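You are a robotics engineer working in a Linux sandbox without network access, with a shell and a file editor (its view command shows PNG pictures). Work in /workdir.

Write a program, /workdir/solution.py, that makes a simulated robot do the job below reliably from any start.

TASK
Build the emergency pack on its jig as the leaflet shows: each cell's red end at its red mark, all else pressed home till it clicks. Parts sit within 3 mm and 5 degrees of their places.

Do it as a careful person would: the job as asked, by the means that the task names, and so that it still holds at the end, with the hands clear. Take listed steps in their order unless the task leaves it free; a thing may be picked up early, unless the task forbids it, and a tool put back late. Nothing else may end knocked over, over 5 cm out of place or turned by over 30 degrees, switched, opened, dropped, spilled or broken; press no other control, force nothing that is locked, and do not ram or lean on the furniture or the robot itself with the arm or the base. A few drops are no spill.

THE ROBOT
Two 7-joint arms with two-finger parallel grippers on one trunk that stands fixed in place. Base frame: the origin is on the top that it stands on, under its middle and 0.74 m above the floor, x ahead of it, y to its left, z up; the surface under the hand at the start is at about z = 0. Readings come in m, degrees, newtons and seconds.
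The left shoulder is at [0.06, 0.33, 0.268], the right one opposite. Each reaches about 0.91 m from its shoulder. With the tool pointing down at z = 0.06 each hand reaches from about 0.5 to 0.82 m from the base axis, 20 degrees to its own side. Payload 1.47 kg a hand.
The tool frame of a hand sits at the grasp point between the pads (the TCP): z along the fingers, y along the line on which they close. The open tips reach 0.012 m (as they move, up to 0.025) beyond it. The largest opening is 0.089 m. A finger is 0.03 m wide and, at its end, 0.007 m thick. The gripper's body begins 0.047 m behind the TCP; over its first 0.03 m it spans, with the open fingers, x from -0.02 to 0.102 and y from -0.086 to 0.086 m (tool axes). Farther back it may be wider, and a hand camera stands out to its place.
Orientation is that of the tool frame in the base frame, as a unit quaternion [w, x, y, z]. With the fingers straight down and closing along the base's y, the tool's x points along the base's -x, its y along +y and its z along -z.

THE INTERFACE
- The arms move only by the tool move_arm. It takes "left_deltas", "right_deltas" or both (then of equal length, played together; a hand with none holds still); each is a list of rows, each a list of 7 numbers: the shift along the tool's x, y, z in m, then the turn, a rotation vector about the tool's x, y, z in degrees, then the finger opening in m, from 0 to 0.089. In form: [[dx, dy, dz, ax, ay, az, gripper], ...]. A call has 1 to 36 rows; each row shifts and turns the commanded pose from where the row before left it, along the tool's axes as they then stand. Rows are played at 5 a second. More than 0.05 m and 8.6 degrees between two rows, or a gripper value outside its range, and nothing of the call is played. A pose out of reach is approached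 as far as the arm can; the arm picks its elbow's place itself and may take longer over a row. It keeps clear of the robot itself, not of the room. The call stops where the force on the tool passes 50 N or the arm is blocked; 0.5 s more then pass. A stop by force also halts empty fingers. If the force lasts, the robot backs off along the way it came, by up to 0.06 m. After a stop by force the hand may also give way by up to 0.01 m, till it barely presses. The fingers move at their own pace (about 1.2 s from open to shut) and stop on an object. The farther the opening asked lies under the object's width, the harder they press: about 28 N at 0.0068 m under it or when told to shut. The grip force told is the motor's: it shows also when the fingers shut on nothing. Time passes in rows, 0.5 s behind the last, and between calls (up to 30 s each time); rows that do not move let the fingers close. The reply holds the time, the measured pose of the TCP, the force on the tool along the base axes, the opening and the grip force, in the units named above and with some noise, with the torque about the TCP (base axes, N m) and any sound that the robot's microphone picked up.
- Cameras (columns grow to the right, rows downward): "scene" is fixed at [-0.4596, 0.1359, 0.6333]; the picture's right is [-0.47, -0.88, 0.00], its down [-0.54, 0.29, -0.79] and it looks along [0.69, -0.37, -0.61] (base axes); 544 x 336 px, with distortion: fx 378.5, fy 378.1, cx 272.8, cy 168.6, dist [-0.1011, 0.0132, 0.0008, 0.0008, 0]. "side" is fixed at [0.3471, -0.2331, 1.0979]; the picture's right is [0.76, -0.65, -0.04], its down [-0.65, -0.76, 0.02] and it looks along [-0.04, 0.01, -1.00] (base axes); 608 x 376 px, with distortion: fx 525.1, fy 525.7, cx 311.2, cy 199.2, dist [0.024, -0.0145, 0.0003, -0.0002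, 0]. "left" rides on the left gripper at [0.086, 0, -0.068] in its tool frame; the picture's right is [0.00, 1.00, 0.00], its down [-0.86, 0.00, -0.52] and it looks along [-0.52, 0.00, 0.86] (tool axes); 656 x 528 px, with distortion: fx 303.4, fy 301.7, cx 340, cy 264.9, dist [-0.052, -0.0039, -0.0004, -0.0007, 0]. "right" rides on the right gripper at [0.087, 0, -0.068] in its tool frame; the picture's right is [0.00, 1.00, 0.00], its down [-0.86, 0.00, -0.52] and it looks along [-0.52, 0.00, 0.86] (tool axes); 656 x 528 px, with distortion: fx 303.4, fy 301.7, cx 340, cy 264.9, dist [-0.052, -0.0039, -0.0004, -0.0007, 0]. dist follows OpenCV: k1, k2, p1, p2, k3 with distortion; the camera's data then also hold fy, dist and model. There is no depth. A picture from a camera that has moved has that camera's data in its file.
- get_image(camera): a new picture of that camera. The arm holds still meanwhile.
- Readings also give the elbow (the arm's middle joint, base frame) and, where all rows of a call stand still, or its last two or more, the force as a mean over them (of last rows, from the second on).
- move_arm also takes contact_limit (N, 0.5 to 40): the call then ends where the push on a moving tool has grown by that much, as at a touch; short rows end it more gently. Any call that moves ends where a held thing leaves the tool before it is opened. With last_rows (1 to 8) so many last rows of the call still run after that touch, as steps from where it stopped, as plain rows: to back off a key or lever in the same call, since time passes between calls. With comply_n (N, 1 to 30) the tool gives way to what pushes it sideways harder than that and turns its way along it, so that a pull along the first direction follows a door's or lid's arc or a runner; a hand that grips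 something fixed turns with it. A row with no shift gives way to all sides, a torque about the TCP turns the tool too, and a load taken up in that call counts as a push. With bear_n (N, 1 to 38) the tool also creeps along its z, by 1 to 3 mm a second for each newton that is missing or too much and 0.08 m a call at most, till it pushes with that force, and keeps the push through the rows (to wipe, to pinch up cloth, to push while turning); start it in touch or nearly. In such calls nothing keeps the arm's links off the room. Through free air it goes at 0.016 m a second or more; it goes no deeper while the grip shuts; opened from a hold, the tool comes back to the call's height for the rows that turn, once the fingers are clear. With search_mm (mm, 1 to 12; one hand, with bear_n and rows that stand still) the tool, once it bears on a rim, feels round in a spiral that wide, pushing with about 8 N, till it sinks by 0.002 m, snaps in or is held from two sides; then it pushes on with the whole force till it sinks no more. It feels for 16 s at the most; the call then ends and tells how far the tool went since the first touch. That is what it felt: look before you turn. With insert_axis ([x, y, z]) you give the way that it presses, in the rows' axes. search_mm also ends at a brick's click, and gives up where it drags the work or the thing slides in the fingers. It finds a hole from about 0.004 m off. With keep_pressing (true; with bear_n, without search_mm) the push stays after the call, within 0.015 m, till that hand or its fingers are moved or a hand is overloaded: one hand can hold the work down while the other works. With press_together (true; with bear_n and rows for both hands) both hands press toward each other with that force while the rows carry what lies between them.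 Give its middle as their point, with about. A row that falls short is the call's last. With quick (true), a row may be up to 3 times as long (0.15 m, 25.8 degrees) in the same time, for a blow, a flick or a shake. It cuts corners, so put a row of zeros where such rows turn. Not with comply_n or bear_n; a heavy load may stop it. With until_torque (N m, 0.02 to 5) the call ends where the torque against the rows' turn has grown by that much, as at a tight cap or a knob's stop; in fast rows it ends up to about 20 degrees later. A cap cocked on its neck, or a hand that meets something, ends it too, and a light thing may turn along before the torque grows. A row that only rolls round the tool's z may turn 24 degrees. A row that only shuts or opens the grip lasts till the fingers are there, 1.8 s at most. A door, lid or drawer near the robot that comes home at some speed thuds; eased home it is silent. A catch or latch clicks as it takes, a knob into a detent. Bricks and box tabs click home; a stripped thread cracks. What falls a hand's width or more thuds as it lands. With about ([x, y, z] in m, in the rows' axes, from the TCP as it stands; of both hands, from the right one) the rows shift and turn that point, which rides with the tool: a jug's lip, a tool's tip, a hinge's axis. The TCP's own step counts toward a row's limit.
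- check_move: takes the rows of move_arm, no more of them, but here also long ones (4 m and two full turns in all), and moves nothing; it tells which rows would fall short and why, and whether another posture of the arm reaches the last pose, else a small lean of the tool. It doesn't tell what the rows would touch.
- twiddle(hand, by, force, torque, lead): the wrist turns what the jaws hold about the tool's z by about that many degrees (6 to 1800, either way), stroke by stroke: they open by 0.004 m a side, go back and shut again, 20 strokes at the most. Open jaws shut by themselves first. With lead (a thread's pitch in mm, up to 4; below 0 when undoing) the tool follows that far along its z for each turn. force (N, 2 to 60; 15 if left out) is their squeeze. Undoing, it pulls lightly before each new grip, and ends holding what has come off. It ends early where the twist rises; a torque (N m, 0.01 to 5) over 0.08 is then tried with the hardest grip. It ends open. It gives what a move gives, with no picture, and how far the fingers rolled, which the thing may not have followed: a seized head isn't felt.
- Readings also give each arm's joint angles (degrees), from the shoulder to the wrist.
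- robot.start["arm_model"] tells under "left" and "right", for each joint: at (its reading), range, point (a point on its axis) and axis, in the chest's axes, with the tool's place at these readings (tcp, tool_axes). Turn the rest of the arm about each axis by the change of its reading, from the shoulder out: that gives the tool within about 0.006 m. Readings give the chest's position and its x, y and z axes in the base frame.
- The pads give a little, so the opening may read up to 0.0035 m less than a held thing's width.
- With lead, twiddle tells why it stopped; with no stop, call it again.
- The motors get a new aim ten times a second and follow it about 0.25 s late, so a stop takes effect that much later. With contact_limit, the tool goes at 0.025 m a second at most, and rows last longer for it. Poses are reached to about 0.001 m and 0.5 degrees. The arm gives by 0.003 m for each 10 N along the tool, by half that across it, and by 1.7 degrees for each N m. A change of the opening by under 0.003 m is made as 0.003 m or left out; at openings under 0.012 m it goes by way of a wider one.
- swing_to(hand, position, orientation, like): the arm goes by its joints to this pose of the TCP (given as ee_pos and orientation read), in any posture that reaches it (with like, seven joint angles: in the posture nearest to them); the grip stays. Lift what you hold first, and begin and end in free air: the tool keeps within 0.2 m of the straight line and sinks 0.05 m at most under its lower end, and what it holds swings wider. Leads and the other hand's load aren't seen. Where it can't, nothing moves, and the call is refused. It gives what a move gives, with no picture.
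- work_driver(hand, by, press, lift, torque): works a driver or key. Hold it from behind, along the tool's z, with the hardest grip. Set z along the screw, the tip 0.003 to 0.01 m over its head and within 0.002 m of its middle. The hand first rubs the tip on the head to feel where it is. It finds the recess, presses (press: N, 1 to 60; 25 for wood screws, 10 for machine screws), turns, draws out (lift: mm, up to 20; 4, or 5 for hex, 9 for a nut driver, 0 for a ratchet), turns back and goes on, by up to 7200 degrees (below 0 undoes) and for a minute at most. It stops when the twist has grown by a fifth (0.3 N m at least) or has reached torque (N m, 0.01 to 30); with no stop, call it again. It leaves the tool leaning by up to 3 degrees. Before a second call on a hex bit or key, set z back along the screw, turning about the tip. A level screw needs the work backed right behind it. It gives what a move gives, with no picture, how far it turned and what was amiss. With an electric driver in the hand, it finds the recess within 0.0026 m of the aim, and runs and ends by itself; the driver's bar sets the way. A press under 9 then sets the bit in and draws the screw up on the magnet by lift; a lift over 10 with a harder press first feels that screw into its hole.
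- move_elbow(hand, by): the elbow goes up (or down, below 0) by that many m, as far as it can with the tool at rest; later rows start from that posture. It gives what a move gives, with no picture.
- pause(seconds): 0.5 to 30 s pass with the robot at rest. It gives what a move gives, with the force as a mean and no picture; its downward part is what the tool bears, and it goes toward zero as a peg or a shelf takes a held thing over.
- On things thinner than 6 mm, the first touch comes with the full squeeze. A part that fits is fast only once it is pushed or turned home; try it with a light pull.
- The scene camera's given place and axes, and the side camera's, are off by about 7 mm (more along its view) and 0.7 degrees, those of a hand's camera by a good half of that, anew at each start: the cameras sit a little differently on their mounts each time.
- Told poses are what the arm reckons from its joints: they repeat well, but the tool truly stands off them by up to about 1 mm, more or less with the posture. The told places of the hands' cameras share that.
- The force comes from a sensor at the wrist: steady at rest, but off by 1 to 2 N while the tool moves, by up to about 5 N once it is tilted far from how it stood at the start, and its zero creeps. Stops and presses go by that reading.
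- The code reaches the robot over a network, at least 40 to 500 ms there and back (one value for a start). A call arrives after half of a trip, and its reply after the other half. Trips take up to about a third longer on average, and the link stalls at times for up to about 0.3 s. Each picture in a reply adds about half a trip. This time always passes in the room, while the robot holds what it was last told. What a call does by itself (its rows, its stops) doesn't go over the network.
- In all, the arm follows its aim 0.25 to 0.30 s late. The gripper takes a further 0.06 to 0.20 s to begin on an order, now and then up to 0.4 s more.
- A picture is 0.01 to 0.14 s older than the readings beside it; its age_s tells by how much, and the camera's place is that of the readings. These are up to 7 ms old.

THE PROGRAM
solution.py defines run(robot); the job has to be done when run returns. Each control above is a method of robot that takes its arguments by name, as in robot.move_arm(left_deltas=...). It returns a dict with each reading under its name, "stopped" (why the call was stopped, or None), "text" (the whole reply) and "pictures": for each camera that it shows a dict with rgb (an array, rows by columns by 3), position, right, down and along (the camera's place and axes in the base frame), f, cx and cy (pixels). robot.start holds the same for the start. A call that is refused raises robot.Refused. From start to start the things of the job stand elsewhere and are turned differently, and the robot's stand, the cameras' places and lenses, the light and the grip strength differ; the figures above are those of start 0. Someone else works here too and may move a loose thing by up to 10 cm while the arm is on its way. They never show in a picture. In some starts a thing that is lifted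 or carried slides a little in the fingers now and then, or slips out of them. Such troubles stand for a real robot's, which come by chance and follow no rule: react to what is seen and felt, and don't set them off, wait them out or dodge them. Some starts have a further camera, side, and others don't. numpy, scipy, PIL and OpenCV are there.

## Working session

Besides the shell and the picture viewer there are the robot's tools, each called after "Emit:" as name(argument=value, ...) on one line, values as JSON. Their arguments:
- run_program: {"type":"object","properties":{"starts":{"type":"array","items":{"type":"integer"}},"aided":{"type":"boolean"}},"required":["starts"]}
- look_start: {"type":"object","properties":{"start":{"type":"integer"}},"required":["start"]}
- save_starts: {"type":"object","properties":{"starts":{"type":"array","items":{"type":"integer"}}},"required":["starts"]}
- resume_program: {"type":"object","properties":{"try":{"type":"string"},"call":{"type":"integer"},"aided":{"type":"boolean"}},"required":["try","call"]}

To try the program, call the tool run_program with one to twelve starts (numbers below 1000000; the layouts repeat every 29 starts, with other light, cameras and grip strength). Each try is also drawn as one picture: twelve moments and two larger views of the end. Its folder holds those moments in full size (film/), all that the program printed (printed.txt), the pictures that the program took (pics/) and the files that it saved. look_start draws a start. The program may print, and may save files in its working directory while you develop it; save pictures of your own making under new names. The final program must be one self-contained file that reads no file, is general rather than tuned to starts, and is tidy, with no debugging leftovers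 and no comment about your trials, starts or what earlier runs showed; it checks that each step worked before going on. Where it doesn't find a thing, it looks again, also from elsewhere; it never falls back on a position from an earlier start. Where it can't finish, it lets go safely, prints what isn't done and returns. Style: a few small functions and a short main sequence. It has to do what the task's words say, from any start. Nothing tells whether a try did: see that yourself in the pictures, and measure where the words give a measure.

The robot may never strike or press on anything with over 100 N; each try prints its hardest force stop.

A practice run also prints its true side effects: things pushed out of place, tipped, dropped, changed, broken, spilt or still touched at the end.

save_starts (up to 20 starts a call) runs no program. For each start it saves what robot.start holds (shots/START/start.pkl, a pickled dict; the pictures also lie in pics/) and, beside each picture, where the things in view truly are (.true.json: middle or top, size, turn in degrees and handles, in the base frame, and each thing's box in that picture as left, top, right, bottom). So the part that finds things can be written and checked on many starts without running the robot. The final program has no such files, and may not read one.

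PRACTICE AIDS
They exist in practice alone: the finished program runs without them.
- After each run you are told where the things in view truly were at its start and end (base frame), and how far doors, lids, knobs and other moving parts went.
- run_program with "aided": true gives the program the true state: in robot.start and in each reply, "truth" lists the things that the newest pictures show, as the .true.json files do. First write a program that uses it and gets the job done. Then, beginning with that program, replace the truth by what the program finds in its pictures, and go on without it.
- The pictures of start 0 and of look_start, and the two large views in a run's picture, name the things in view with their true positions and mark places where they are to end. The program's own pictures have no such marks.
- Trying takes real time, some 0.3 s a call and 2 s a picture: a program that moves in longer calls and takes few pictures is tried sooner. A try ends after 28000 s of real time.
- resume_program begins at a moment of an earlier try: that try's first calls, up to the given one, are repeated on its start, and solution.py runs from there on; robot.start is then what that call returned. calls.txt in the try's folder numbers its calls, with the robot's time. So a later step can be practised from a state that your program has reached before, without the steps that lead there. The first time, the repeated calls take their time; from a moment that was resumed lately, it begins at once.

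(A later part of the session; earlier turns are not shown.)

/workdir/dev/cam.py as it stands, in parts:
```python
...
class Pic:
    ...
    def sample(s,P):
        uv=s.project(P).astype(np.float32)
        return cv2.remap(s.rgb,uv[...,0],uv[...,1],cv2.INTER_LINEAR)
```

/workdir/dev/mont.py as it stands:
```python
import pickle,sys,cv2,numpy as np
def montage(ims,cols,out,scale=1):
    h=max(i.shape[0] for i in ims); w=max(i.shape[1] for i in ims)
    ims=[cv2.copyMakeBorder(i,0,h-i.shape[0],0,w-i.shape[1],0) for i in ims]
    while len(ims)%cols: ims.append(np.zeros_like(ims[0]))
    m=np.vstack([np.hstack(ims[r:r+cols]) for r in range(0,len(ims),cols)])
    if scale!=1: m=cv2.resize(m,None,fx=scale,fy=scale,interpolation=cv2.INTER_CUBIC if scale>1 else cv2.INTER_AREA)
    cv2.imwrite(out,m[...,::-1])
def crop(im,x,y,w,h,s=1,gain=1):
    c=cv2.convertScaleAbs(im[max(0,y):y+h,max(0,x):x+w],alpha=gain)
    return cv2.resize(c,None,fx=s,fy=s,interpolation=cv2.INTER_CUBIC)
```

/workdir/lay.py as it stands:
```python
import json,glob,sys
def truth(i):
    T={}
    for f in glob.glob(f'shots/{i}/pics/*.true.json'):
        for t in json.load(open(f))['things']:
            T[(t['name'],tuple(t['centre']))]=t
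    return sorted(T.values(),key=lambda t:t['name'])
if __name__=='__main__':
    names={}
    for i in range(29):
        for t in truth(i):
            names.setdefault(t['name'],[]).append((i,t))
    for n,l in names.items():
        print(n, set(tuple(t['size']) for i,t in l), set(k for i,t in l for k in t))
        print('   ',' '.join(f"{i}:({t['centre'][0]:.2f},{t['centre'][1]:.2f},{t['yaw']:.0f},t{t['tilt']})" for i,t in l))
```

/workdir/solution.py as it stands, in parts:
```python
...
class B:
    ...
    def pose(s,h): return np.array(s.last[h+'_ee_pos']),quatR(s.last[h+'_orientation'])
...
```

View /workdir/view/a.png

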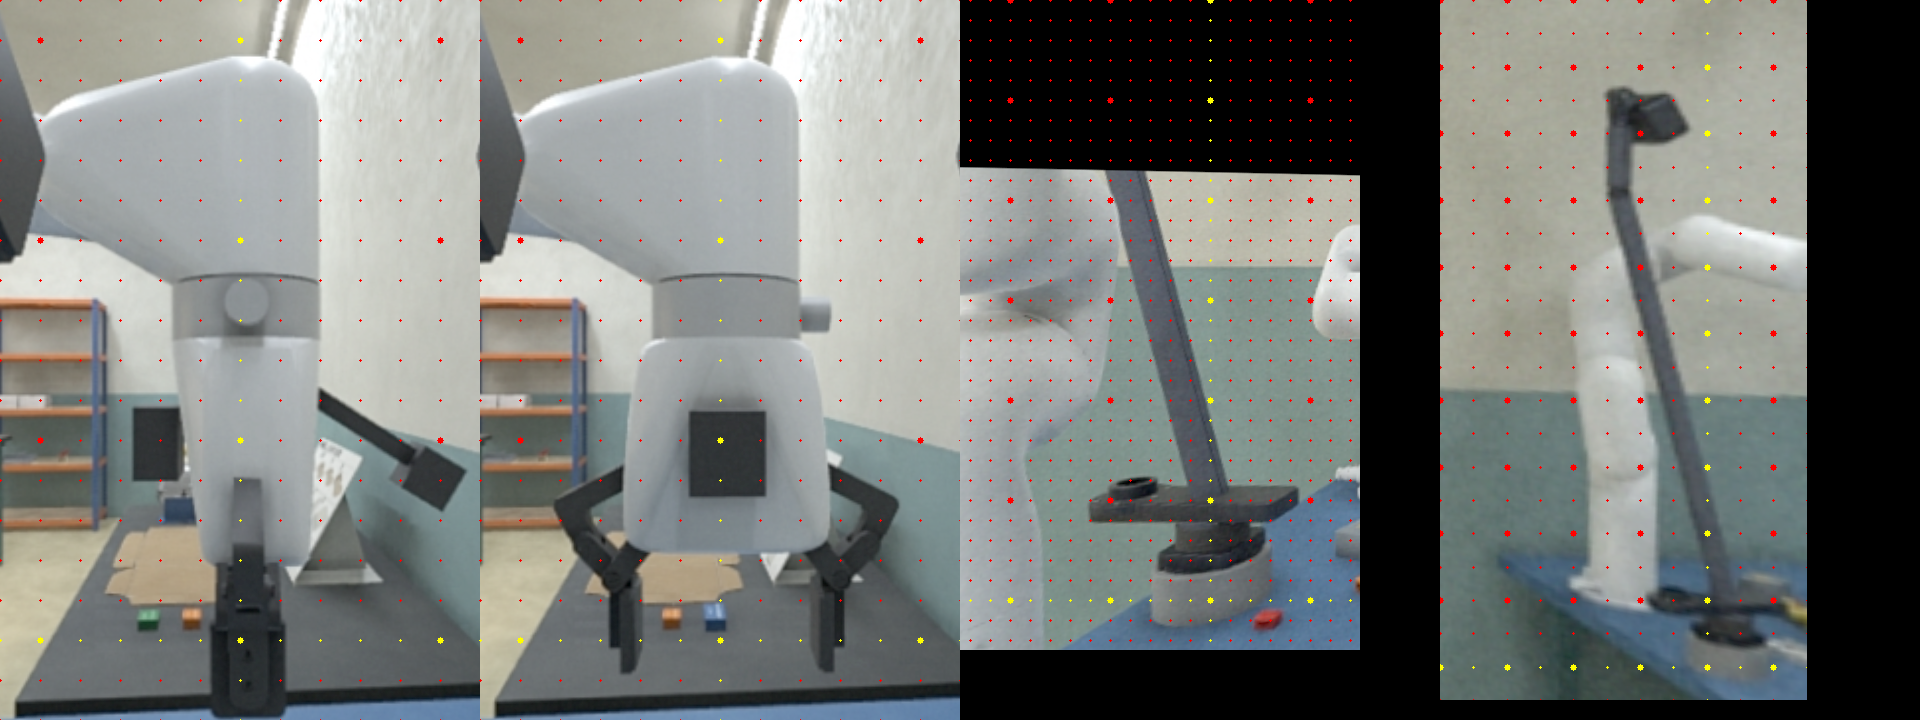

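```bash
cd /workdir; mkdir -p src; cat > src/a_geom.py <<'E'
"""Builds the emergency pack on its jig, in the order of the leaflet.

Every part is found and measured with the hand cameras against a model of its shape. A part that lies
on its side or out of good reach is first stood up or moved to a free spot. It is then taken from
above, lined up with its seat in one picture, pressed till it clicks and looked at once more.
Poses are 4 x 4 matrices in the base frame, in metres; the shapes of the parts are in millimetres.
"""
import itertools

import cv2
import numpy as np
from scipy.spatial import ConvexHull
from scipy.spatial.transform import Rotation

MM = 1e-3


class Trouble(Exception):
    """A step did not work out."""


# ---------------------------------------------------------------- poses

def shift(x=0., y=0., z=0.):
    T = np.eye(4)
    T[:3, 3] = x, y, z
    return T


def turn(x=0., y=0., z=0.):
    """The rotation by a rotation vector in degrees."""
    T = np.eye(4)
    T[:3, :3] = Rotation.from_rotvec([x, y, z], degrees=True).as_matrix()
    return T


def inverse(T):
    return np.linalg.inv(T)


def moved(T, points):
    return np.asarray(points) @ T[:3, :3].T + T[:3, 3]


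def rotation_vector(T):
    return Rotation.from_matrix(T[:3, :3]).as_rotvec(degrees=True)


def gap(A, B):
    """How far two poses are apart: metres and degrees."""
    D = inverse(A) @ B
    return np.linalg.norm(D[:3, 3]), np.linalg.norm(rotation_vector(D))


def heading(v):
    return np.degrees(np.arctan2(v[1], v[0]))


def down(yaw=0., pitch=0.):
    """The tool pointing down, its camera facing along yaw; pitch swings the fingers that way."""
    return turn(z=yaw) @ turn(y=180 - pitch)


def raised(T, height):
    return shift(z=height) @ T


E
cat > src/c_kin.py <<'E'
# ---------------------------------------------------------------- kinematics and clearance

class Chain:
    """The kinematics of one arm, for many postures at once."""

    def __init__(self, model, chest):
        self.at, self.limits = np.radians(model['at']), np.radians(model['range'])
        self.points = np.array(model['point']) + chest
        self.axes = np.array(model['axis']) / np.linalg.norm(model['axis'], axis=1)[:, None]
        self.skews = np.array([np.cross(np.eye(3), a) for a in self.axes])
        self.tcp = np.array(model['tcp']) + chest
        self.tool = Rotation.from_matrix(np.transpose(model['tool_axes'])).as_matrix()
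        self.foot, self.sense = self.points[0, :2], np.sign(self.axes[0, 2])

    def forward(self, q):
        """Tool poses, joint places and joint axes."""
        angles = np.atleast_2d(q) - self.at
        R, t, places, axes = np.eye(3), np.zeros((len(angles), 3)), [], []
        for a, point, axis, K in zip(angles.T[..., None, None], self.points, self.axes, self.skews):
            places.append(R @ point + t)
            R = R @ (np.eye(3) + np.sin(a) * K + (1 - np.cos(a)) * (K @ K))
            axes.append(R @ axis)
            t = places[-1] - R @ point
        T = np.tile(np.eye(4), (len(angles), 1, 1))
        T[:, :3, :3], T[:, :3, 3] = R @ self.tool, R @ self.tcp + t
        return T, np.stack(places, 1), np.stack(axes, 1)

    def plain_posture(self, T, wound):
        """A first guess with the elbow up; wound takes the last joint the other way round."""
        azimuth = np.arctan2(*(T[:, :2, 3] - .15 * T[:, :2, 2] - self.foot).T[::-1])
        roll = (np.arctan2(-T[:, 0, 1], T[:, 1, 1]) - azimuth) % (2 * np.pi) - np.pi
        q = np.tile(np.radians([0, 10, 0, 120, 0, 50, 0]), (len(T), 1))
        q[:, 0], q[:, 6] = self.sense * azimuth, -self.sense * (roll - wound * 2 * np.pi * np.sign(roll))
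        return q

    def solve(self, T, near=None, wound=False):
        """Joint angles for the poses T, and which of them are reached."""
        T = np.reshape(T, (-1, 4, 4))
        q = self.plain_posture(T, wound) if near is None else np.zeros((len(T), 7)) + near
        for step in range(40 if near is None else 14):
            now, places, axes = self.forward(q)
            twist = Rotation.from_matrix(T[:, :3, :3] @ now[:, :3, :3].transpose(0, 2, 1)).as_rotvec()
            error = np.c_[T[:, :3, 3] - now[:, :3, 3], .2 * twist]
            J = np.concatenate([np.cross(axes, now[:, None, :3, 3] - places), .2 * axes], 2)
            weight, aim = np.zeros_like(q), np.clip(q, -2.5, 2.5)
            if near is None and step < 32:
                weight[:, 2], aim[:, 2], weight[:, 6] = 1e-5, 0, 1e-4 * (abs(q[:, 6]) > 2.5)
            H = J @ J.transpose(0, 2, 1) + np.eye(7) * (weight[:, None] + (1e-3 if step < 6 else 3e-5))
            dq = np.linalg.solve(H, J @ error[..., None] + (weight * (aim - q))[..., None])[..., 0]
            dq /= np.maximum(1, abs(dq).max(1) / .3)[:, None]
            q = np.clip(q + dq, self.limits[:, 0] + .05, self.limits[:, 1] - .05)
        return q, np.linalg.norm(error, axis=1) < 3e-4

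    def strain(self, q):
        """How awkward postures are: a twisted elbow, and joints near their ends."""
        room = np.minimum(q - self.limits[:, 0], self.limits[:, 1] - q)
        wanted = np.radians([20, 20, 20, 12, 20, 20, 40])
        return (np.maximum(0, 1 - room / wanted) ** 2).sum(1) * 3 + q[:, 2] ** 2 + np.maximum(0, .8 - q[:, 3]) * 2


def tip_reach(opening):
    """How far the fingertips stand beyond the TCP at an opening."""
    return np.sqrt(.05 ** 2 - (opening / 2 - .011) ** 2) - .0253


def hand_balls(opening):
    """The hand as balls (x, y, z, radius) in the tool frame."""
    half, tip = opening / 2 / MM, tip_reach(opening) / MM
    side = [(x, half + y, tip - z, 0) for x in (-15, -7.5, 0, 7.5, 15) for y in (0, 6.5) for z in (0, 9, 18, 28)]
    side += [(x, half + 11.5, tip - z, 0) for x in (-7, 7) for z in (7, 17, 27)]
    side += [(0, half + 9, tip - 46, 15), (0, half + 24, tip - 60, 14), (0, 41 + .72 * half, -42 - .55 * half, 15),
             (0, 30, -66, 28), (0, 22, -100, 34), (-44, 7, -90, 17), (-44, 7, -107, 17)]
    middle = [(0, 0, -66, 27), (0, 0, -135, 44), (0, 10, -170, 47), (0, 0, -215, 44), (0, 0, -255, 44),
              (95, 0, -81, 20), (72, 0, -99, 10), (52, 0, -112, 10)]
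    return np.array(side + [(x, -y, z, r) for x, y, z, r in side] + middle) * MM


def arm_balls(places):
    """The arm as balls, from its joint places: (postures, balls, 4)."""
    links = [(0, 2, (.5, .75, 1), .065), (3, 5, (0, .2, .4, .6, .8, 1), .065), (5, 6, (.5,), .05)]
    return np.stack([np.c_[places[:, a] + s * (places[:, b] - places[:, a]), np.full(len(places), r)]
                     for a, b, steps, r in links for s in steps], 1)


def block(T, half, rounding=0.):
    """An obstacle: a box of these half sizes at T, grown by a radius."""
    return inverse(T), np.array(half, float), rounding


def clearance(balls, blocks):
    """The least distance between the balls of each posture and the obstacles."""
    least = np.full(len(balls), np.inf)
    for into, half, rounding in blocks:
        d = abs(moved(into, balls[..., :3].reshape(-1, 3))).reshape(len(balls), -1, 3) - half
        outside = np.maximum(d, 0)
        distance = np.sqrt((outside * outside).sum(2)) + np.minimum(d.max(2), 0)
        least = np.minimum(least, (distance - balls[..., 3]).min(1) - rounding)
    return least


def stand_blocks(feet):
    """The robot's fixed pieces: the camera pole and the feet of the arms."""
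    blocks = [block(shift(z=.02), (0, 0, .02), .06), block(shift(-.02, 0, .098), (.08, .02, .004), .012),
              block(shift(-.065, 0, .41) @ turn(y=-12), (0, 0, .32), .022)]
    for x, y in feet:
        blocks += [block(shift(x, y, 0), (0, 0, 0), .066), block(shift(x, y, .11), (0, 0, .11), .05),
                   block(shift(x - .07, y, .04), (.02, .015, .01), .01), block(shift(x, y, .28), (0, 0, .02), .1)]
    return blocks


E
python3 -c "
import sys; sys.path.insert(0,'dev')
from mont import *; from cam import *; import lay
# jig position from start pictures + table edges, in the frame of the cell rack
for i in range(29):
    T=lay.truth(i); cells=[t for t in T if 'cell' in t['name']]; yaw=np.radians(cells[0]['yaw'])
    c=np.mean([t['centre'] for t in cells],0); c[2]=0
    U=np.array([np.cos(yaw),np.sin(yaw),0]); V=np.array([-U[1],U[0],0])
    us=np.arange(-1.1,.8,.004); vs=np.arange(-.5,.8,.004)
    G=c+us[None,:,None]*U+vs[:,None,None]*V
    B=np.zeros(G.shape[:2],bool)
    for k in (i,i+29):
      if k>39: continue
      s=pickle.load(open(f'shots/{k}/start.pkl','rb'))
      for cam in ['side','scene','left','right']:
        f=Pic(s['pictures'][cam]).sample(G).astype(int)
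        B|=cv2.morphologyEx(((f[...,2]>f[...,0]*1.45)&(f[...,2]>f[...,1]*1.2)&(f[...,2]>45)).astype(np.uint8),cv2.MORPH_OPEN,np.ones((5,5)))>0
    n,lab,st,ce=cv2.connectedComponentsWithStats(cv2.morphologyEx((~B).astype(np.uint8),cv2.MORPH_OPEN,np.ones((19,61))))
    j=[(us[0]+ce[k][0]*.004,vs[0]+ce[k][1]*.004,st[k][2]*4,st[k][3]*4) for k in range(1,n) if 70<st[k][2]<90 and st[k][3]<32]
    ue=us[np.where(B.sum(0)>40)[0][[0,-1]]]; ve=vs[np.where(B.sum(1)>40)[0][[0,-1]]]
    L=[t for t in T if 'leaf' in t['name']][0]; l=np.array(L['centre'])-c
    if j:
      j=j[0]; P=np.array([[(np.array(t['centre'])-c)@U-j[0],(np.array(t['centre'])-c)@V-j[1]] for t in T if 'leaf' not in t['name']])
      print(i,'rack',np.round([-j[0],-j[1]],2),j[2:],'table',np.round(ue-j[0],2),np.round(ve-j[1],2),'leaf',np.round([l@U-j[0],l@V-j[1]],2),L['yaw']-cells[0]['yaw'],'parts',P.min(0).round(2),P.max(0).round(2))
"
```

```text
1 rack [ 0.26 -0.11] (np.int32(308), np.int32(92)) table [-0.68  0.64] [-0.42  0.44] leaf [0.02 0.3 ] -2.0 parts [-0.42 -0.16] [0.39 0.19]
2 rack [ 0.26 -0.11] (np.int32(300), np.int32(88)) table [-0.64  0.64] [-0.42  0.46] leaf [0.01 0.29] -1.0 parts [-0.36 -0.28] [0.44 0.1 ]
3 rack [ 0.26 -0.11] (np.int32(308), np.int32(92)) table [-0.64  0.64] [-0.44  0.44] leaf [-0.02  0.29] 1.0 parts [-0.4  -0.27] [0.34 0.13]
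8 rack [ 0.26 -0.11] (np.int32(300), np.int32(88)) table [-0.62  0.64] [-0.43  0.44] leaf [0.01 0.3 ] 4.0 parts [-0.37 -0.29] [0.44 0.15]
9 rack [ 0.25 -0.11] (np.int32(296), np.int32(84)) table [-0.66  0.65] [-0.44  0.45] leaf [-0.03  0.3 ] -6.0 parts [-0.38 -0.24] [0.39 0.14]
11 rack [ 0.25 -0.11] (np.int32(312), np.int32(88)) table [-0.48  0.67] [-0.43  0.45] leaf [0.04 0.28] -2.0 parts [-0.28 -0.28] [0.39 0.14]
12 rack [ 0.25 -0.11] (np.int32(300), np.int32(80)) table [-0.67  0.64] [-0.43  0.45] leaf [-0.13  0.26] 2.0 parts [-0.41 -0.27] [0.3  0.21]
13 rack [ 0.26 -0.1 ] (np.int32(316), np.int32(92)) table [-0.62  0.64] [-0.42  0.44] leaf [-0.09  0.3 ] -2.0 parts [-0.27 -0.2 ] [0.41 0.12]
15 rack [ 0.25 -0.11] (np.int32(304), np.int32(88)) table [-0.65  0.65] [-0.43  0.44] leaf [-0.06  0.25] 0.0 parts [-0.45 -0.18] [0.44 0.12]
16 rack [ 0.26 -0.12] (np.int32(304), np.int32(96)) table [-0.61  0.63] [-0.42  0.45] leaf [-0.04  0.27] 1.0 parts [-0.34 -0.23] [0.33 0.13]
17 rack [ 0.25 -0.11] (np.int32(316), np.int32(84)) table [-0.61  0.64] [-0.42  0.44] leaf [-0.02  0.27] -3.0 parts [-0.31 -0.26] [0.34 0.17]
18 rack [ 0.26 -0.11] (np.int32(320), np.int32(92)) table [-0.63  0.64] [-0.42  0.44] leaf [0.04 0.29] -3.0 parts [-0.33 -0.31] [0.34 0.18]
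19 rack [ 0.25 -0.11] (np.int32(312), np.int32(96)) table [-0.64  0.64] [-0.42  0.45] leaf [0.08 0.29] 8.0 parts [-0.35 -0.2 ] [0.41 0.16]
20 rack [ 0.25 -0.11] (np.int32(312), np.int32(92)) table [-0.69  0.65] [-0.43  0.44] leaf [0.12 0.26] -2.0 parts [-0.33 -0.27] [0.36 0.13]
21 rack [ 0.25 -0.11] (np.int32(308), np.int32(88)) table [-0.52  0.64] [-0.43  0.44] leaf [-0.06  0.28] 7.0 parts [-0.29 -0.21] [0.35 0.17]
22 rack [ 0.26 -0.11] (np.int32(304), np.int32(92)) table [-0.63  0.65] [-0.42  0.45] leaf [0.   0.17] -1.0 parts [-0.39 -0.22] [0.41 0.14]
23 rack [ 0.26 -0.11] (np.int32(308), np.int32(92)) table [-0.64  0.64] [-0.42  0.44] leaf [-0.03  0.27] -2.0 parts [-0.4  -0.23] [0.38 0.15]
24 rack [ 0.26 -0.12] (np.int32(316), np.int32(84)) table [-0.44  0.64] [-0.43  0.44] leaf [0.07 0.26] 2.0 parts [-0.3  -0.28] [0.32 0.14]
25 rack [ 0.25 -0.12] (np.int32(308), np.int32(84)) table [-0.62  0.64] [-0.43  0.44] leaf [-0.03  0.28] 2.0 parts [-0.45 -0.21] [0.38 0.15]
26 rack [0.41 0.15] (np.int32(296), np.int32(80)) table [-0.47  0.79] [-0.18  0.72] leaf [0.12 0.54] -8.0 parts [-0.25  0.04] [0.51 0.37]
27 rack [ 0.26 -0.11] (np.int32(308), np.int32(88)) table [-0.63  0.64] [-0.42  0.45] leaf [-0.01  0.28] 0.0 parts [-0.37 -0.24] [0.33 0.12]
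28 rack [ 0.25 -0.11] (np.int32(308), np.int32(84)) table [-0.64  0.64] [-0.43  0.44] leaf [-0.09  0.29] -1.0 parts [-0.4  -0.25] [0.34 0.16]
```

```bash
cd /workdir; cat > src/d_arm.py <<'E'
# ---------------------------------------------------------------- the arms

class Arm:
    """One arm with its gripper and camera."""

    def __init__(self, robot, name, bench):
        self.robot, self.name, self.bench = robot, name, bench
        self.chain = Chain(robot.start['arm_model'][name], np.array(robot.start['chest position']))
        self.opening, self.load, self.sounds = .089, None, ''
        self.read(robot.start)

    def read(self, reply):
        w, x, y, z = reply[self.name + '_orientation']
        self.pose = shift(*reply[self.name + '_ee_pos'])
        self.pose[:3, :3] = Rotation.from_quat([x, y, z, w]).as_matrix()
        self.q = np.radians(reply[self.name + '_joint angles'])
        self.force = np.array(reply[self.name + '_ft_force'])
        self.width, self.squeeze = reply[self.name + '_opening'], reply[self.name + '_grasp_force']
        self.reply = reply
        return reply

    def balls(self, q, opening=None, load=None):
        """Hand, load and links as balls in the base frame, for each posture."""
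        T, places, _ = self.chain.forward(q)
        hand = hand_balls(self.opening if opening is None else opening)
        if load is not None:
            hand = np.r_[hand, load]
        centres = hand[:, :3] @ T[:, :3, :3].transpose(0, 2, 1) + T[:, None, :3, 3]
        hand = np.concatenate([centres, np.broadcast_to(hand[:, 3:], centres.shape[:2] + (1,))], 2)
        return hand, arm_balls(places)

    def room(self, q, blocks, opening=None, load=None):
        """The clearance of postures from the obstacles and from the arm's own upper part."""
        hand, links = self.balls(q, opening, load)
        own = np.linalg.norm(hand[:, :, None, :3] - links[:, None, :3, :3], axis=3) - hand[:, :, 3:] - .055
        return np.minimum(own.min((1, 2)), clearance(np.concatenate([hand, links[:, 2:]], 1), blocks))

    def route(self, goal):
        """Postures that lead to the goal posture through free air, or None."""
        blocks = self.bench.blocks(self) + [self.bench.top]
        load = self.load and self.load.balls()
        ends = np.array([self.q, goal])
        least = np.minimum(.03, self.room(ends, blocks, load=load) - .003)

        def free(a, b):
            q = a + np.linspace(0, 1, int(abs(b - a).max() / .06) + 2)[:, None] * (b - a)
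            far = abs(q[:, None] - ends).max(2)
            return (self.room(q, blocks, load=load) > np.minimum(.03, (least + .03 * far).min(1))).all()

        def stations():
            yield []
            poses = self.chain.forward(ends)[0]
            for height in (.08, .16, .32):
                q, ok = self.chain.solve([raised(T, max(0, height - T[2, 3])) for T in poses], ends)
                if ok.all():
                    yield from ([q[0]], [q[1]], [q[0], q[1]])
            for shoulder, elbow in ((-15, 125), (-35, 135), (0, 100), (-15, 95)):
                q = ends * [1, 0, 0, 0, 0, 0, 1] + np.radians([0, shoulder, 0, elbow, 0, 180 - elbow - shoulder, 0])
                q[:, 0] = np.clip(ends[:, 0] + ends[:, 2], -3, 3)
                yield from ([q[0]], [q[1]], [q.mean(0)], [q[0], q[1]])
                for part in (.25, .5, .75):
                    middle = q[0] + part * (q[1] - q[0])
                    yield [q[0], np.r_[middle[:6], q[0, 6]], np.r_[middle[:6], q[1, 6]], q[1]]

        for via in stations():
            path = [self.q, *via, goal]
            if all(free(a, b) for a, b in zip(path, path[1:])):
                return path[1:]
        return None

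    def swing(self, goal):
        """Goes by the joints to a posture."""
        path = self.route(goal)
        if path is None:
            raise Trouble(f'the {self.name} arm has no free way')
        for q in path:
            T = self.chain.forward(q)[0][0]
            x, y, z, w = Rotation.from_matrix(T[:3, :3]).as_quat().tolist()
            try:
                self.read(self.robot.swing_to(hand=self.name, position=T[:3, 3].tolist(), orientation=[w, x, y, z],
                                              like=np.degrees(q).tolist()))
            except self.robot.Refused as refusal:
                raise Trouble(f'the {self.name} arm was refused: {refusal}')
            if self.reply['stopped']:
                raise Trouble(f'the {self.name} arm was stopped: {self.reply["stopped"]}')

    def rows(self, start, goal, step):
        far, angle = gap(start, goal)
        count = min(30, int(max(far / step, angle / 6)) + 1)
        twist = rotation_vector(inverse(start) @ goal) / count
        way = (goal[:3, 3] - start[:3, 3]) / count
        return [[*((start @ turn(*twist * i))[:3, :3].T @ way).tolist(), *twist.tolist(), float(self.opening)]
                for i in range(count)]

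    def play(self, rows, **options):
        return self.read(self.robot.move_arm(**{self.name + '_deltas': rows}, **options))

    def line(self, goal, step=.02, **options):
        """Goes straight to a pose."""
        return self.play(self.rows(self.pose, goal, step), **options)

    def grip(self, opening):
        self.opening = opening
        return self.play([[0, 0, 0, 0, 0, 0, float(opening)]])


E
cat > dev/explore2.py <<'E'
import pickle
CAMP=np.array([.0865,0,-.068])
def look_pose(t,yaw,pitch,dist,ang):
    T=down(yaw,pitch); a=np.radians(ang); R=T[:3,:3]
    T[:3,3]=np.array(t)-R@np.array([-np.sin(a),0,np.cos(a)])*dist-R@CAMP
    return T
class TB:
    def __init__(s,robot,truth):
        s.arms={h:Arm(robot,h,s) for h in('left','right')}
        s.top=block(shift(z=-1),(5,5,1)); s.set(truth)
    def set(s,truth):
        s.truth=truth; B=stand_blocks([a.chain.foot for a in s.arms.values()])
        cells=[t for t in truth if 'cell' in t['name']]
        s.jig=shift(*np.mean([t['centre'] for t in cells],0)[:2])@turn(z=cells[0]['yaw'])@shift(-.255,.11)
        B+=[block(s.jig@shift(y=1.43),(5,1,5)),block(s.jig@shift(x=1.64),(1,5,5)),block(s.jig,(.16,.05,.018))]
        for t in truth:
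            T=shift(*t['centre'])@turn(z=t['yaw'])
            if 'leaf' in t['name']: B.append(block(T@shift(y=-.0965,z=-.133)@turn(x=54)@shift(y=.163,z=-.1),(.21,.163,.1)))
            else: B.append(block(T,np.array(t['size'])/2))
        s.B=B
    def blocks(s,arm):
        o=[a for a in s.arms.values() if a is not arm][0]
        hand,links=o.balls(o.q); b=np.r_[hand[0],links[0]]
        return s.B+[block(shift(*p[:3]),(0,0,0),p[3]+.01) for p in b if p[3]>.012]
def goto(arm,T,m=.012):
    q,ok=arm.chain.solve(T)
    if not ok[0]: print('no ik'); return False
    r=arm.room(q,arm.bench.blocks(arm)+[arm.bench.top])[0]
    if r<m: print('no room',r); return False
    try: arm.swing(q[0])
    except Trouble as e: print(e); return False
    return True
def snap(arm,name,S):
    r=arm.robot.get_image(camera=arm.name); p=dict(r['pictures'][arm.name]); p['hand']=arm.name; p['read']={k:v for k,v in arm.reply.items() if k!='pictures'}; p['truth']=r.get('truth')
    S.append((name,p)); return p
E
python3 -c "
import lay,json
open('dev/truth25.py','w').write('TRUTH='+repr([{k:t[k] for k in ('name','centre','size','yaw')} for t in lay.truth(25)])+'\n')"
cat src/a_geom.py src/c_kin.py src/d_arm.py dev/explore2.py dev/truth25.py > solution.py; cat >> solution.py <<'E'
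def run(robot):
    B=TB(robot,TRUTH); S=[]; L,R=B.arms['left'],B.arms['right']
    T={}
    for t in TRUTH: T.setdefault(t['name'].split()[-1] if 'term' not in t['name'].split()[-1] else t['name'].split()[0],[]).append(t)
    goto(L,shift(.15,.62,.25)@down(200))
    def see(arm,name,t,yaws,pitch,dist,ang):
        for y in yaws:
            if goto(arm,look_pose(t,y,pitch,dist,ang)): snap(arm,name,S)
            else: print('  skipped',name,y)
    def small(arm,k,i=0):
        t=T[k][i]; ys=sorted((t['yaw']+np.arange(4)*90+25)%360)
        see(arm,k,t['centre'],ys,27,.085,25)
    for k in ('fuse','relay','button','lens'): small(R,k)
    t=T['cover'][0]; see(R,'cover',t['centre'],sorted((t['yaw']+np.arange(4)*90+20)%360),25,.14,27)
    t=T['lid'][0]; see(R,'lid',t['centre'],[87,120,240,267],28,.2,27); see(R,'lid',t['centre'],[177,130],-10,.22,15)
    t=T['cell'][1]; see(R,'cell',t['centre'],[40,86,130,176,266,320],20,.14,25); see(R,'cell',t['centre'],[176],-15,.14,15)
    for x in (-.11,0,.11):
        c=moved(shift(*T['case'][0]['centre'])@turn(z=92),[x,0,0])
        see(R,'case',c,[92,140,182,272],15 if x else 0,.12 if x else .2,20)
    for x in (-.13,0,.13): see(R,'jig',moved(B.jig,[x,0,0]),[86,176,266],15 if x else -10,.11 if x else .25,20)
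    goto(R,shift(.25,-.45,.25)@down(180))
    t=T['board'][0]; see(L,'board',t['centre'],[40,84,174,264,320],25,.11,22); see(L,'board',t['centre'],[84,174,264],-15,.13,15)
    small(L,'orange'); small(L,'grip',1); small(L,'green')
    pickle.dump(S,open('S.pkl','wb'))
E
```

```text
(no output)
```

Emit:
run_program(starts=[25], aided=true)

```text
start 25: the program ran to its end; ended at 151 s after 110 calls; force stops 0; side effects: none; picture: runs/008_start25/film.png
truly, at the start (base frame, m): white pack case middle [0.195, 0.153, 0.008], turned 92.0 degrees; charger board middle [0.463, 0.299, 0.01], turned -96.0 degrees; yellow cell middle [0.229, -0.098, 0.015], turned -94.0 degrees; yellow cell middle [0.225, -0.146, 0.015], turned -94.0 degrees; yellow cell middle [0.222, -0.194, 0.015], turned -94.0 degrees; blue relay middle [0.262, 0.0, 0.009], turned 120.0 degrees; red fuse middle [0.271, 0.075, 0.006], turned 88.0 degrees; orange mains terminal middle [0.422, 0.416, 0.007], turned -16.0 degrees; green lamp terminal middle [0.175, 0.43, 0.007], turned 166.0 degrees; cord grip middle [0.271, 0.342, 0.006], turned 132.0 degrees; cord grip middle [0.299, 0.555, 0.006], turned -144.0 degrees; long pack lid middle [0.378, -0.235, 0.015], turned -93.0 degrees; grey terminal cover middle [0.287, -0.281, 0.015], turned 110.0 degrees; red test button middle [0.494, -0.079, 0.007], turned 56.0 degrees; green charge lens middle [0.494, -0.132, 0.007], turned -151.0 degrees; emergency pack leaflet middle [0.637, 0.104, 0.133], turned -92.0 degrees
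truly, at the end (base frame, m): white pack case middle [0.195, 0.153, 0.008], turned 92.0 degrees; charger board middle [0.463, 0.299, 0.01], turned -96.0 degrees; yellow cell middle [0.229, -0.098, 0.015], turned -94.0 degrees; yellow cell middle [0.225, -0.146, 0.015], turned -94.0 degrees; yellow cell middle [0.222, -0.194, 0.015], turned -94.0 degrees; blue relay middle [0.262, 0.0, 0.009], turned 120.0 degrees; red fuse middle [0.271, 0.075, 0.006], turned 88.0 degrees; orange mains terminal middle [0.422, 0.416, 0.007], turned -16.0 degrees; green lamp terminal middle [0.175, 0.43, 0.007], turned 166.0 degrees; cord grip middle [0.271, 0.342, 0.006], turned 132.0 degrees; cord grip middle [0.299, 0.555, 0.006], turned -144.0 degrees; long pack lid middle [0.378, -0.235, 0.015], turned -93.0 degrees; grey terminal cover middle [0.287, -0.281, 0.015], turned 110.0 degrees; red test button middle [0.494, -0.079, 0.007], turned 56.0 degrees; green charge lens middle [0.494, -0.132, 0.007], turned -151.0 degrees; emergency pack leaflet middle [0.637, 0.104, 0.133], turned -92.0 degrees
no room 0.0016731384648451392
  skipped fuse 23.0
no room 0.0016731384648450282
  skipped fuse 113.0
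no room 0.003673138464845018
  skipped fuse 203.0
no room 0.0016731384648451912
  skipped fuse 293.0
no room 0.004673138464844299
  skipped relay 55.0
no room 0.010060571436241419
  skipped relay 145.0
no room 0.00841170387257144
  skipped relay 235.0
no room 0.004673138464845367
  skipped relay 325.0
no room 0.00033104926822566383
  skipped button 81.0
no room -0.012809265190849638
  skipped button 171.0
no room -0.0004221327387766427
  skipped button 351.0
no room 0.006243301451590383
  skipped lens 54.0
no room 0.006212166101567974
  skipped lens 144.0
no room 0.007514139794314905
  skipped lens 234.0
no room 0.00506214040304323
  skipped lens 324.0
no ik
  skipped cover 40.0
no room 0.009543069166065732
  skipped cover 130.0
no ik
  skipped cover 310.0
no room -0.020688207648203616
  skipped lid 177
no ik
  skipped cell 40
no ik
  skipped cell 86
no room -0.030026760177101958
  skipped cell 130
no room 0.01169782155239063
  skipped cell 176
no room -0.023599999408874167
  skipped cell 320
no ik
  skipped cell 176
no room 0.0015593181005068985
  skipped case 92
the right arm has no free way
  skipped case 140
the right arm has no free way
  skipped case 182
no room -0.009587399827830759
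  skipped case 272
no room -0.004400889824276097
no room -0.012074893745949139
  skipped board 174
no ik
  skipped green 11.0
no ik
  skipped green 101.0
no room -0.054013059310124706
  skipped green 191.0
no ik
  skipped green 281.0
```

```bash
cd /workdir; python3 -c "
import sys; sys.path.insert(0,'dev')
from mont import *
S=pickle.load(open('runs/008_start25/S.pkl','rb'))
print([(i,n) for i,(n,p) in enumerate(S)])
montage([crop(p['rgb'],285,180,110,110,3,2.2 if n=='grip' else 1.3)[::-1,::-1] for n,p in S if n in('orange','grip','button')],5,'view/a.png')
montage([p['rgb'][380:60:-1,600:80:-1] for n,p in S if n in('cover','lid','cell')][:9],3,'view/b.png',1.2)
"
```

```text
[(0, 'button'), (1, 'cover'), (2, 'lid'), (3, 'lid'), (4, 'lid'), (5, 'lid'), (6, 'lid'), (7, 'cell'), (8, 'case'), (9, 'case'), (10, 'case'), (11, 'case'), (12, 'case'), (13, 'case'), (14, 'case'), (15, 'case'), (16, 'jig'), (17, 'jig'), (18, 'jig'), (19, 'jig'), (20, 'jig'), (21, 'jig'), (22, 'jig'), (23, 'jig'), (24, 'jig'), (25, 'board'), (26, 'board'), (27, 'board'), (28, 'board'), (29, 'board'), (30, 'board'), (31, 'board'), (32, 'orange'), (33, 'orange'), (34, 'orange'), (35, 'orange'), (36, 'grip'), (37, 'grip'), (38, 'grip'), (39, 'grip')]
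```

View /workdir/view/a.png

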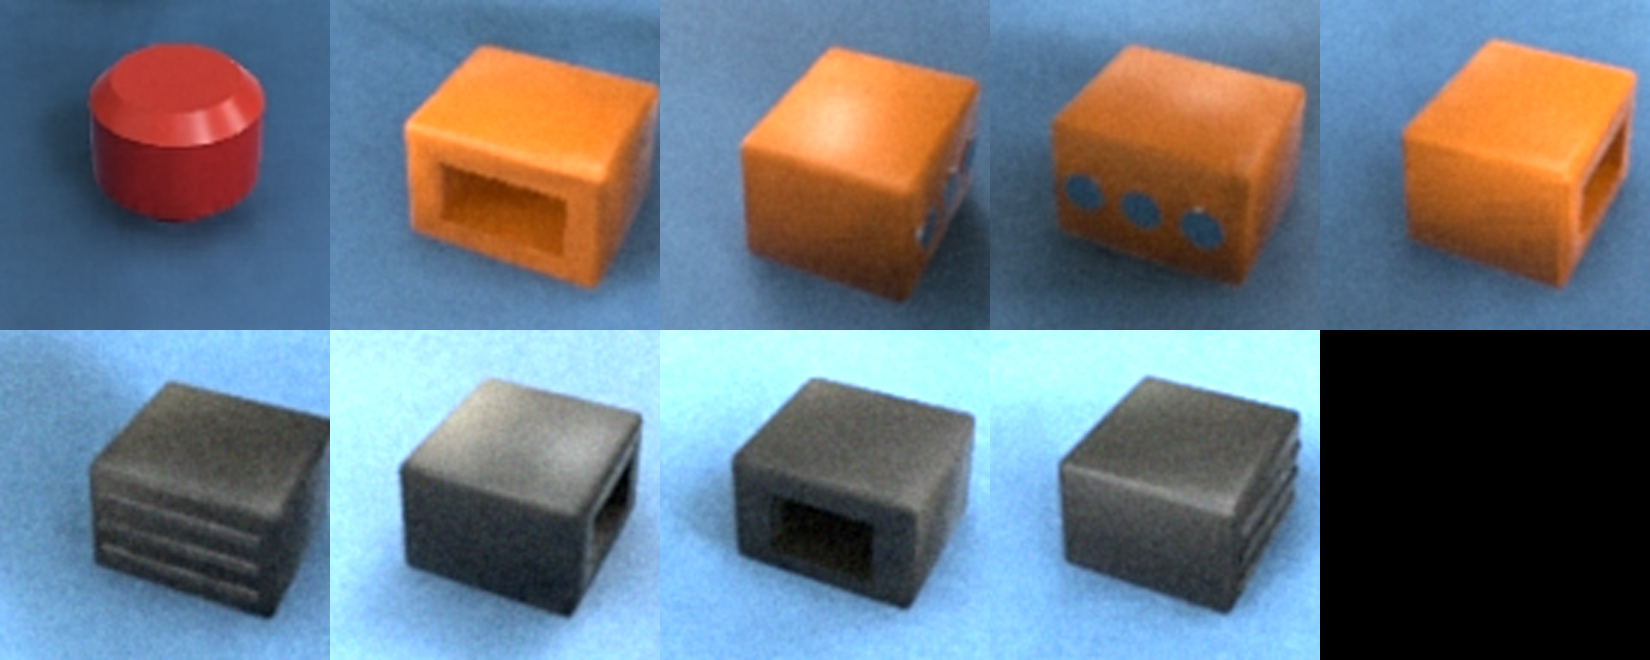

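View /workdir/view/b.png

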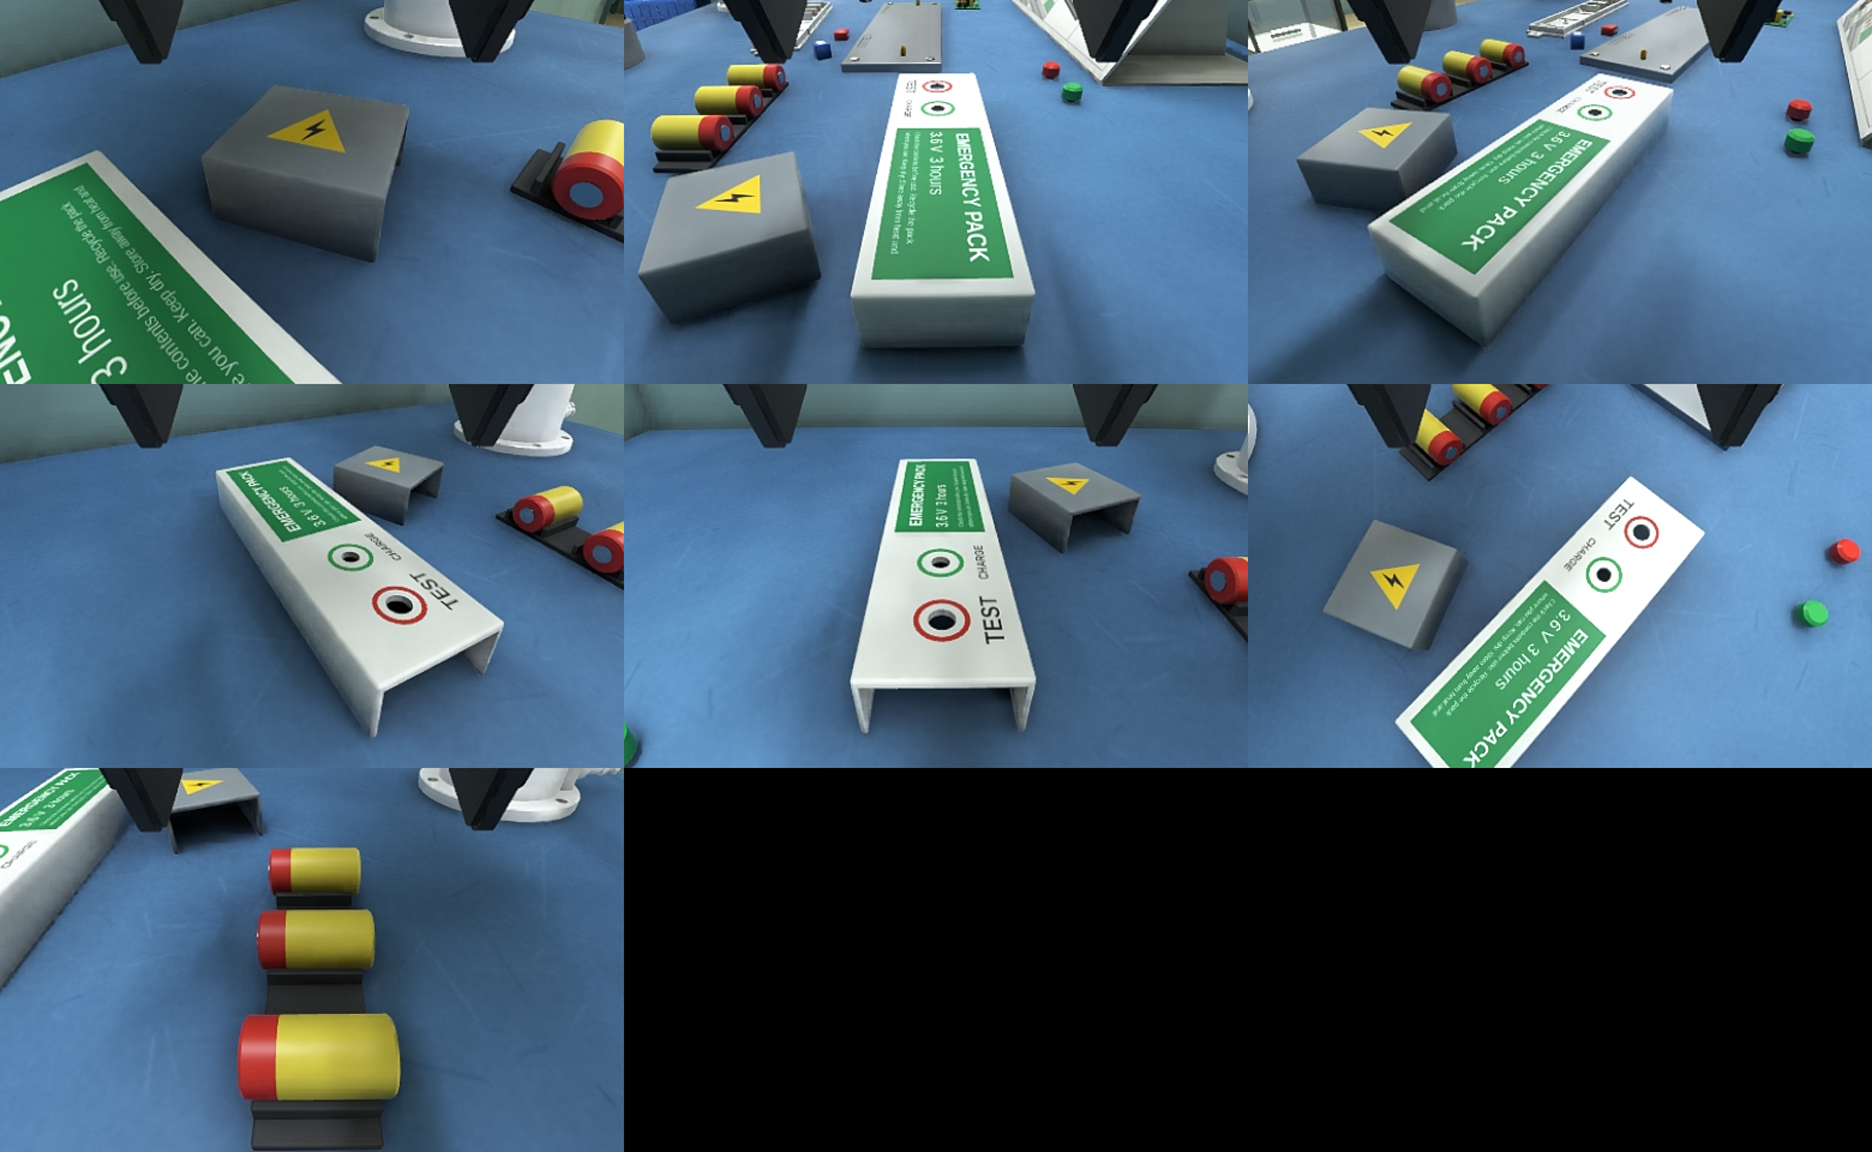

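```bash
cd /workdir
cat >> dev/mont.py <<'E'
def grid_view(pic,T,z,rng,s,step=10,gamma=1):
    a,b=np.meshgrid(np.arange(rng[0],rng[1],s),np.arange(rng[3],rng[2],-s))
    P=np.stack([a,b,0*a+z],-1)*1e-3
    im=(255*(pic.sample(P@T[:3,:3].T+T[:3,3])/255.)**gamma).astype(np.uint8)
    for u in np.arange(-300,300,step):
        for v in np.arange(-300,300,step):
            cv2.circle(im,(int(round((u-rng[0])/s)),int(round((rng[3]-v)/s))),2 if u%50==0 and v%50==0 else 1,(255,255,0) if u==0 or v==0 else (255,0,255),-1)
    return im
E
python3 -c "
import sys; sys.path.insert(0,'dev'); sys.path.insert(0,'src')
from mont import *; from cam import *; from a_geom import *
S=pickle.load(open('runs/008_start25/S.pkl','rb'))
P=[Pic(p) for n,p in S]
for i in range(8,25): print(i,S[i][0],P[i].pos.round(3),round(heading(P[i].R[:,2])))
case=shift(.195,.153)@turn(z=92)
jig=shift(.225,-.146)@turn(z=-94)@shift(-.255,.11)
a=[grid_view(P[11],case,3,(-150,150,-35,35),.17),grid_view(P[20],jig,8,(-165,165,-60,60),.19),]
a.append(np.hstack([grid_view(P[30],shift(.463,.299)@turn(z=-96),1.6,(-60,60,-30,30),.15),grid_view(P[6],shift(.378,-.235)@turn(z=-93),30,(-100,100,-40,40),.2)]))
w=max(i.shape[1] for i in a); montage([np.vstack([cv2.copyMakeBorder(i,0,0,0,w-i.shape[1],0) for i in a])],1,'view/a.png')
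montage([S[i][1]['rgb'][400:0:-1,::-1] for i in (8,9,13,14,16,18)],3,'view/b.png')
"
```

```text
8 case [ 0.202 -0.024  0.106] 92
9 case [ 0.251 -0.     0.106] 140
10 case [0.267 0.046 0.106] -178
11 case [0.196 0.111 0.106] -88
12 case [0.198 0.085 0.196] 92
13 case [0.247 0.111 0.196] 140
14 case [0.263 0.156 0.195] -178
15 case [0.193 0.221 0.195] -88
16 jig [0.358 0.168 0.09 ] 86
17 jig [0.424 0.226 0.089] 176
18 jig [0.366 0.292 0.09 ] -94
19 jig [0.35  0.058 0.246] 86
20 jig [0.395 0.098 0.245] 176
21 jig [0.355 0.143 0.246] -94
22 jig [ 0.34  -0.091  0.09 ] 86
23 jig [ 0.406 -0.033  0.09 ] 176
24 jig [0.348 0.033 0.089] -94
```

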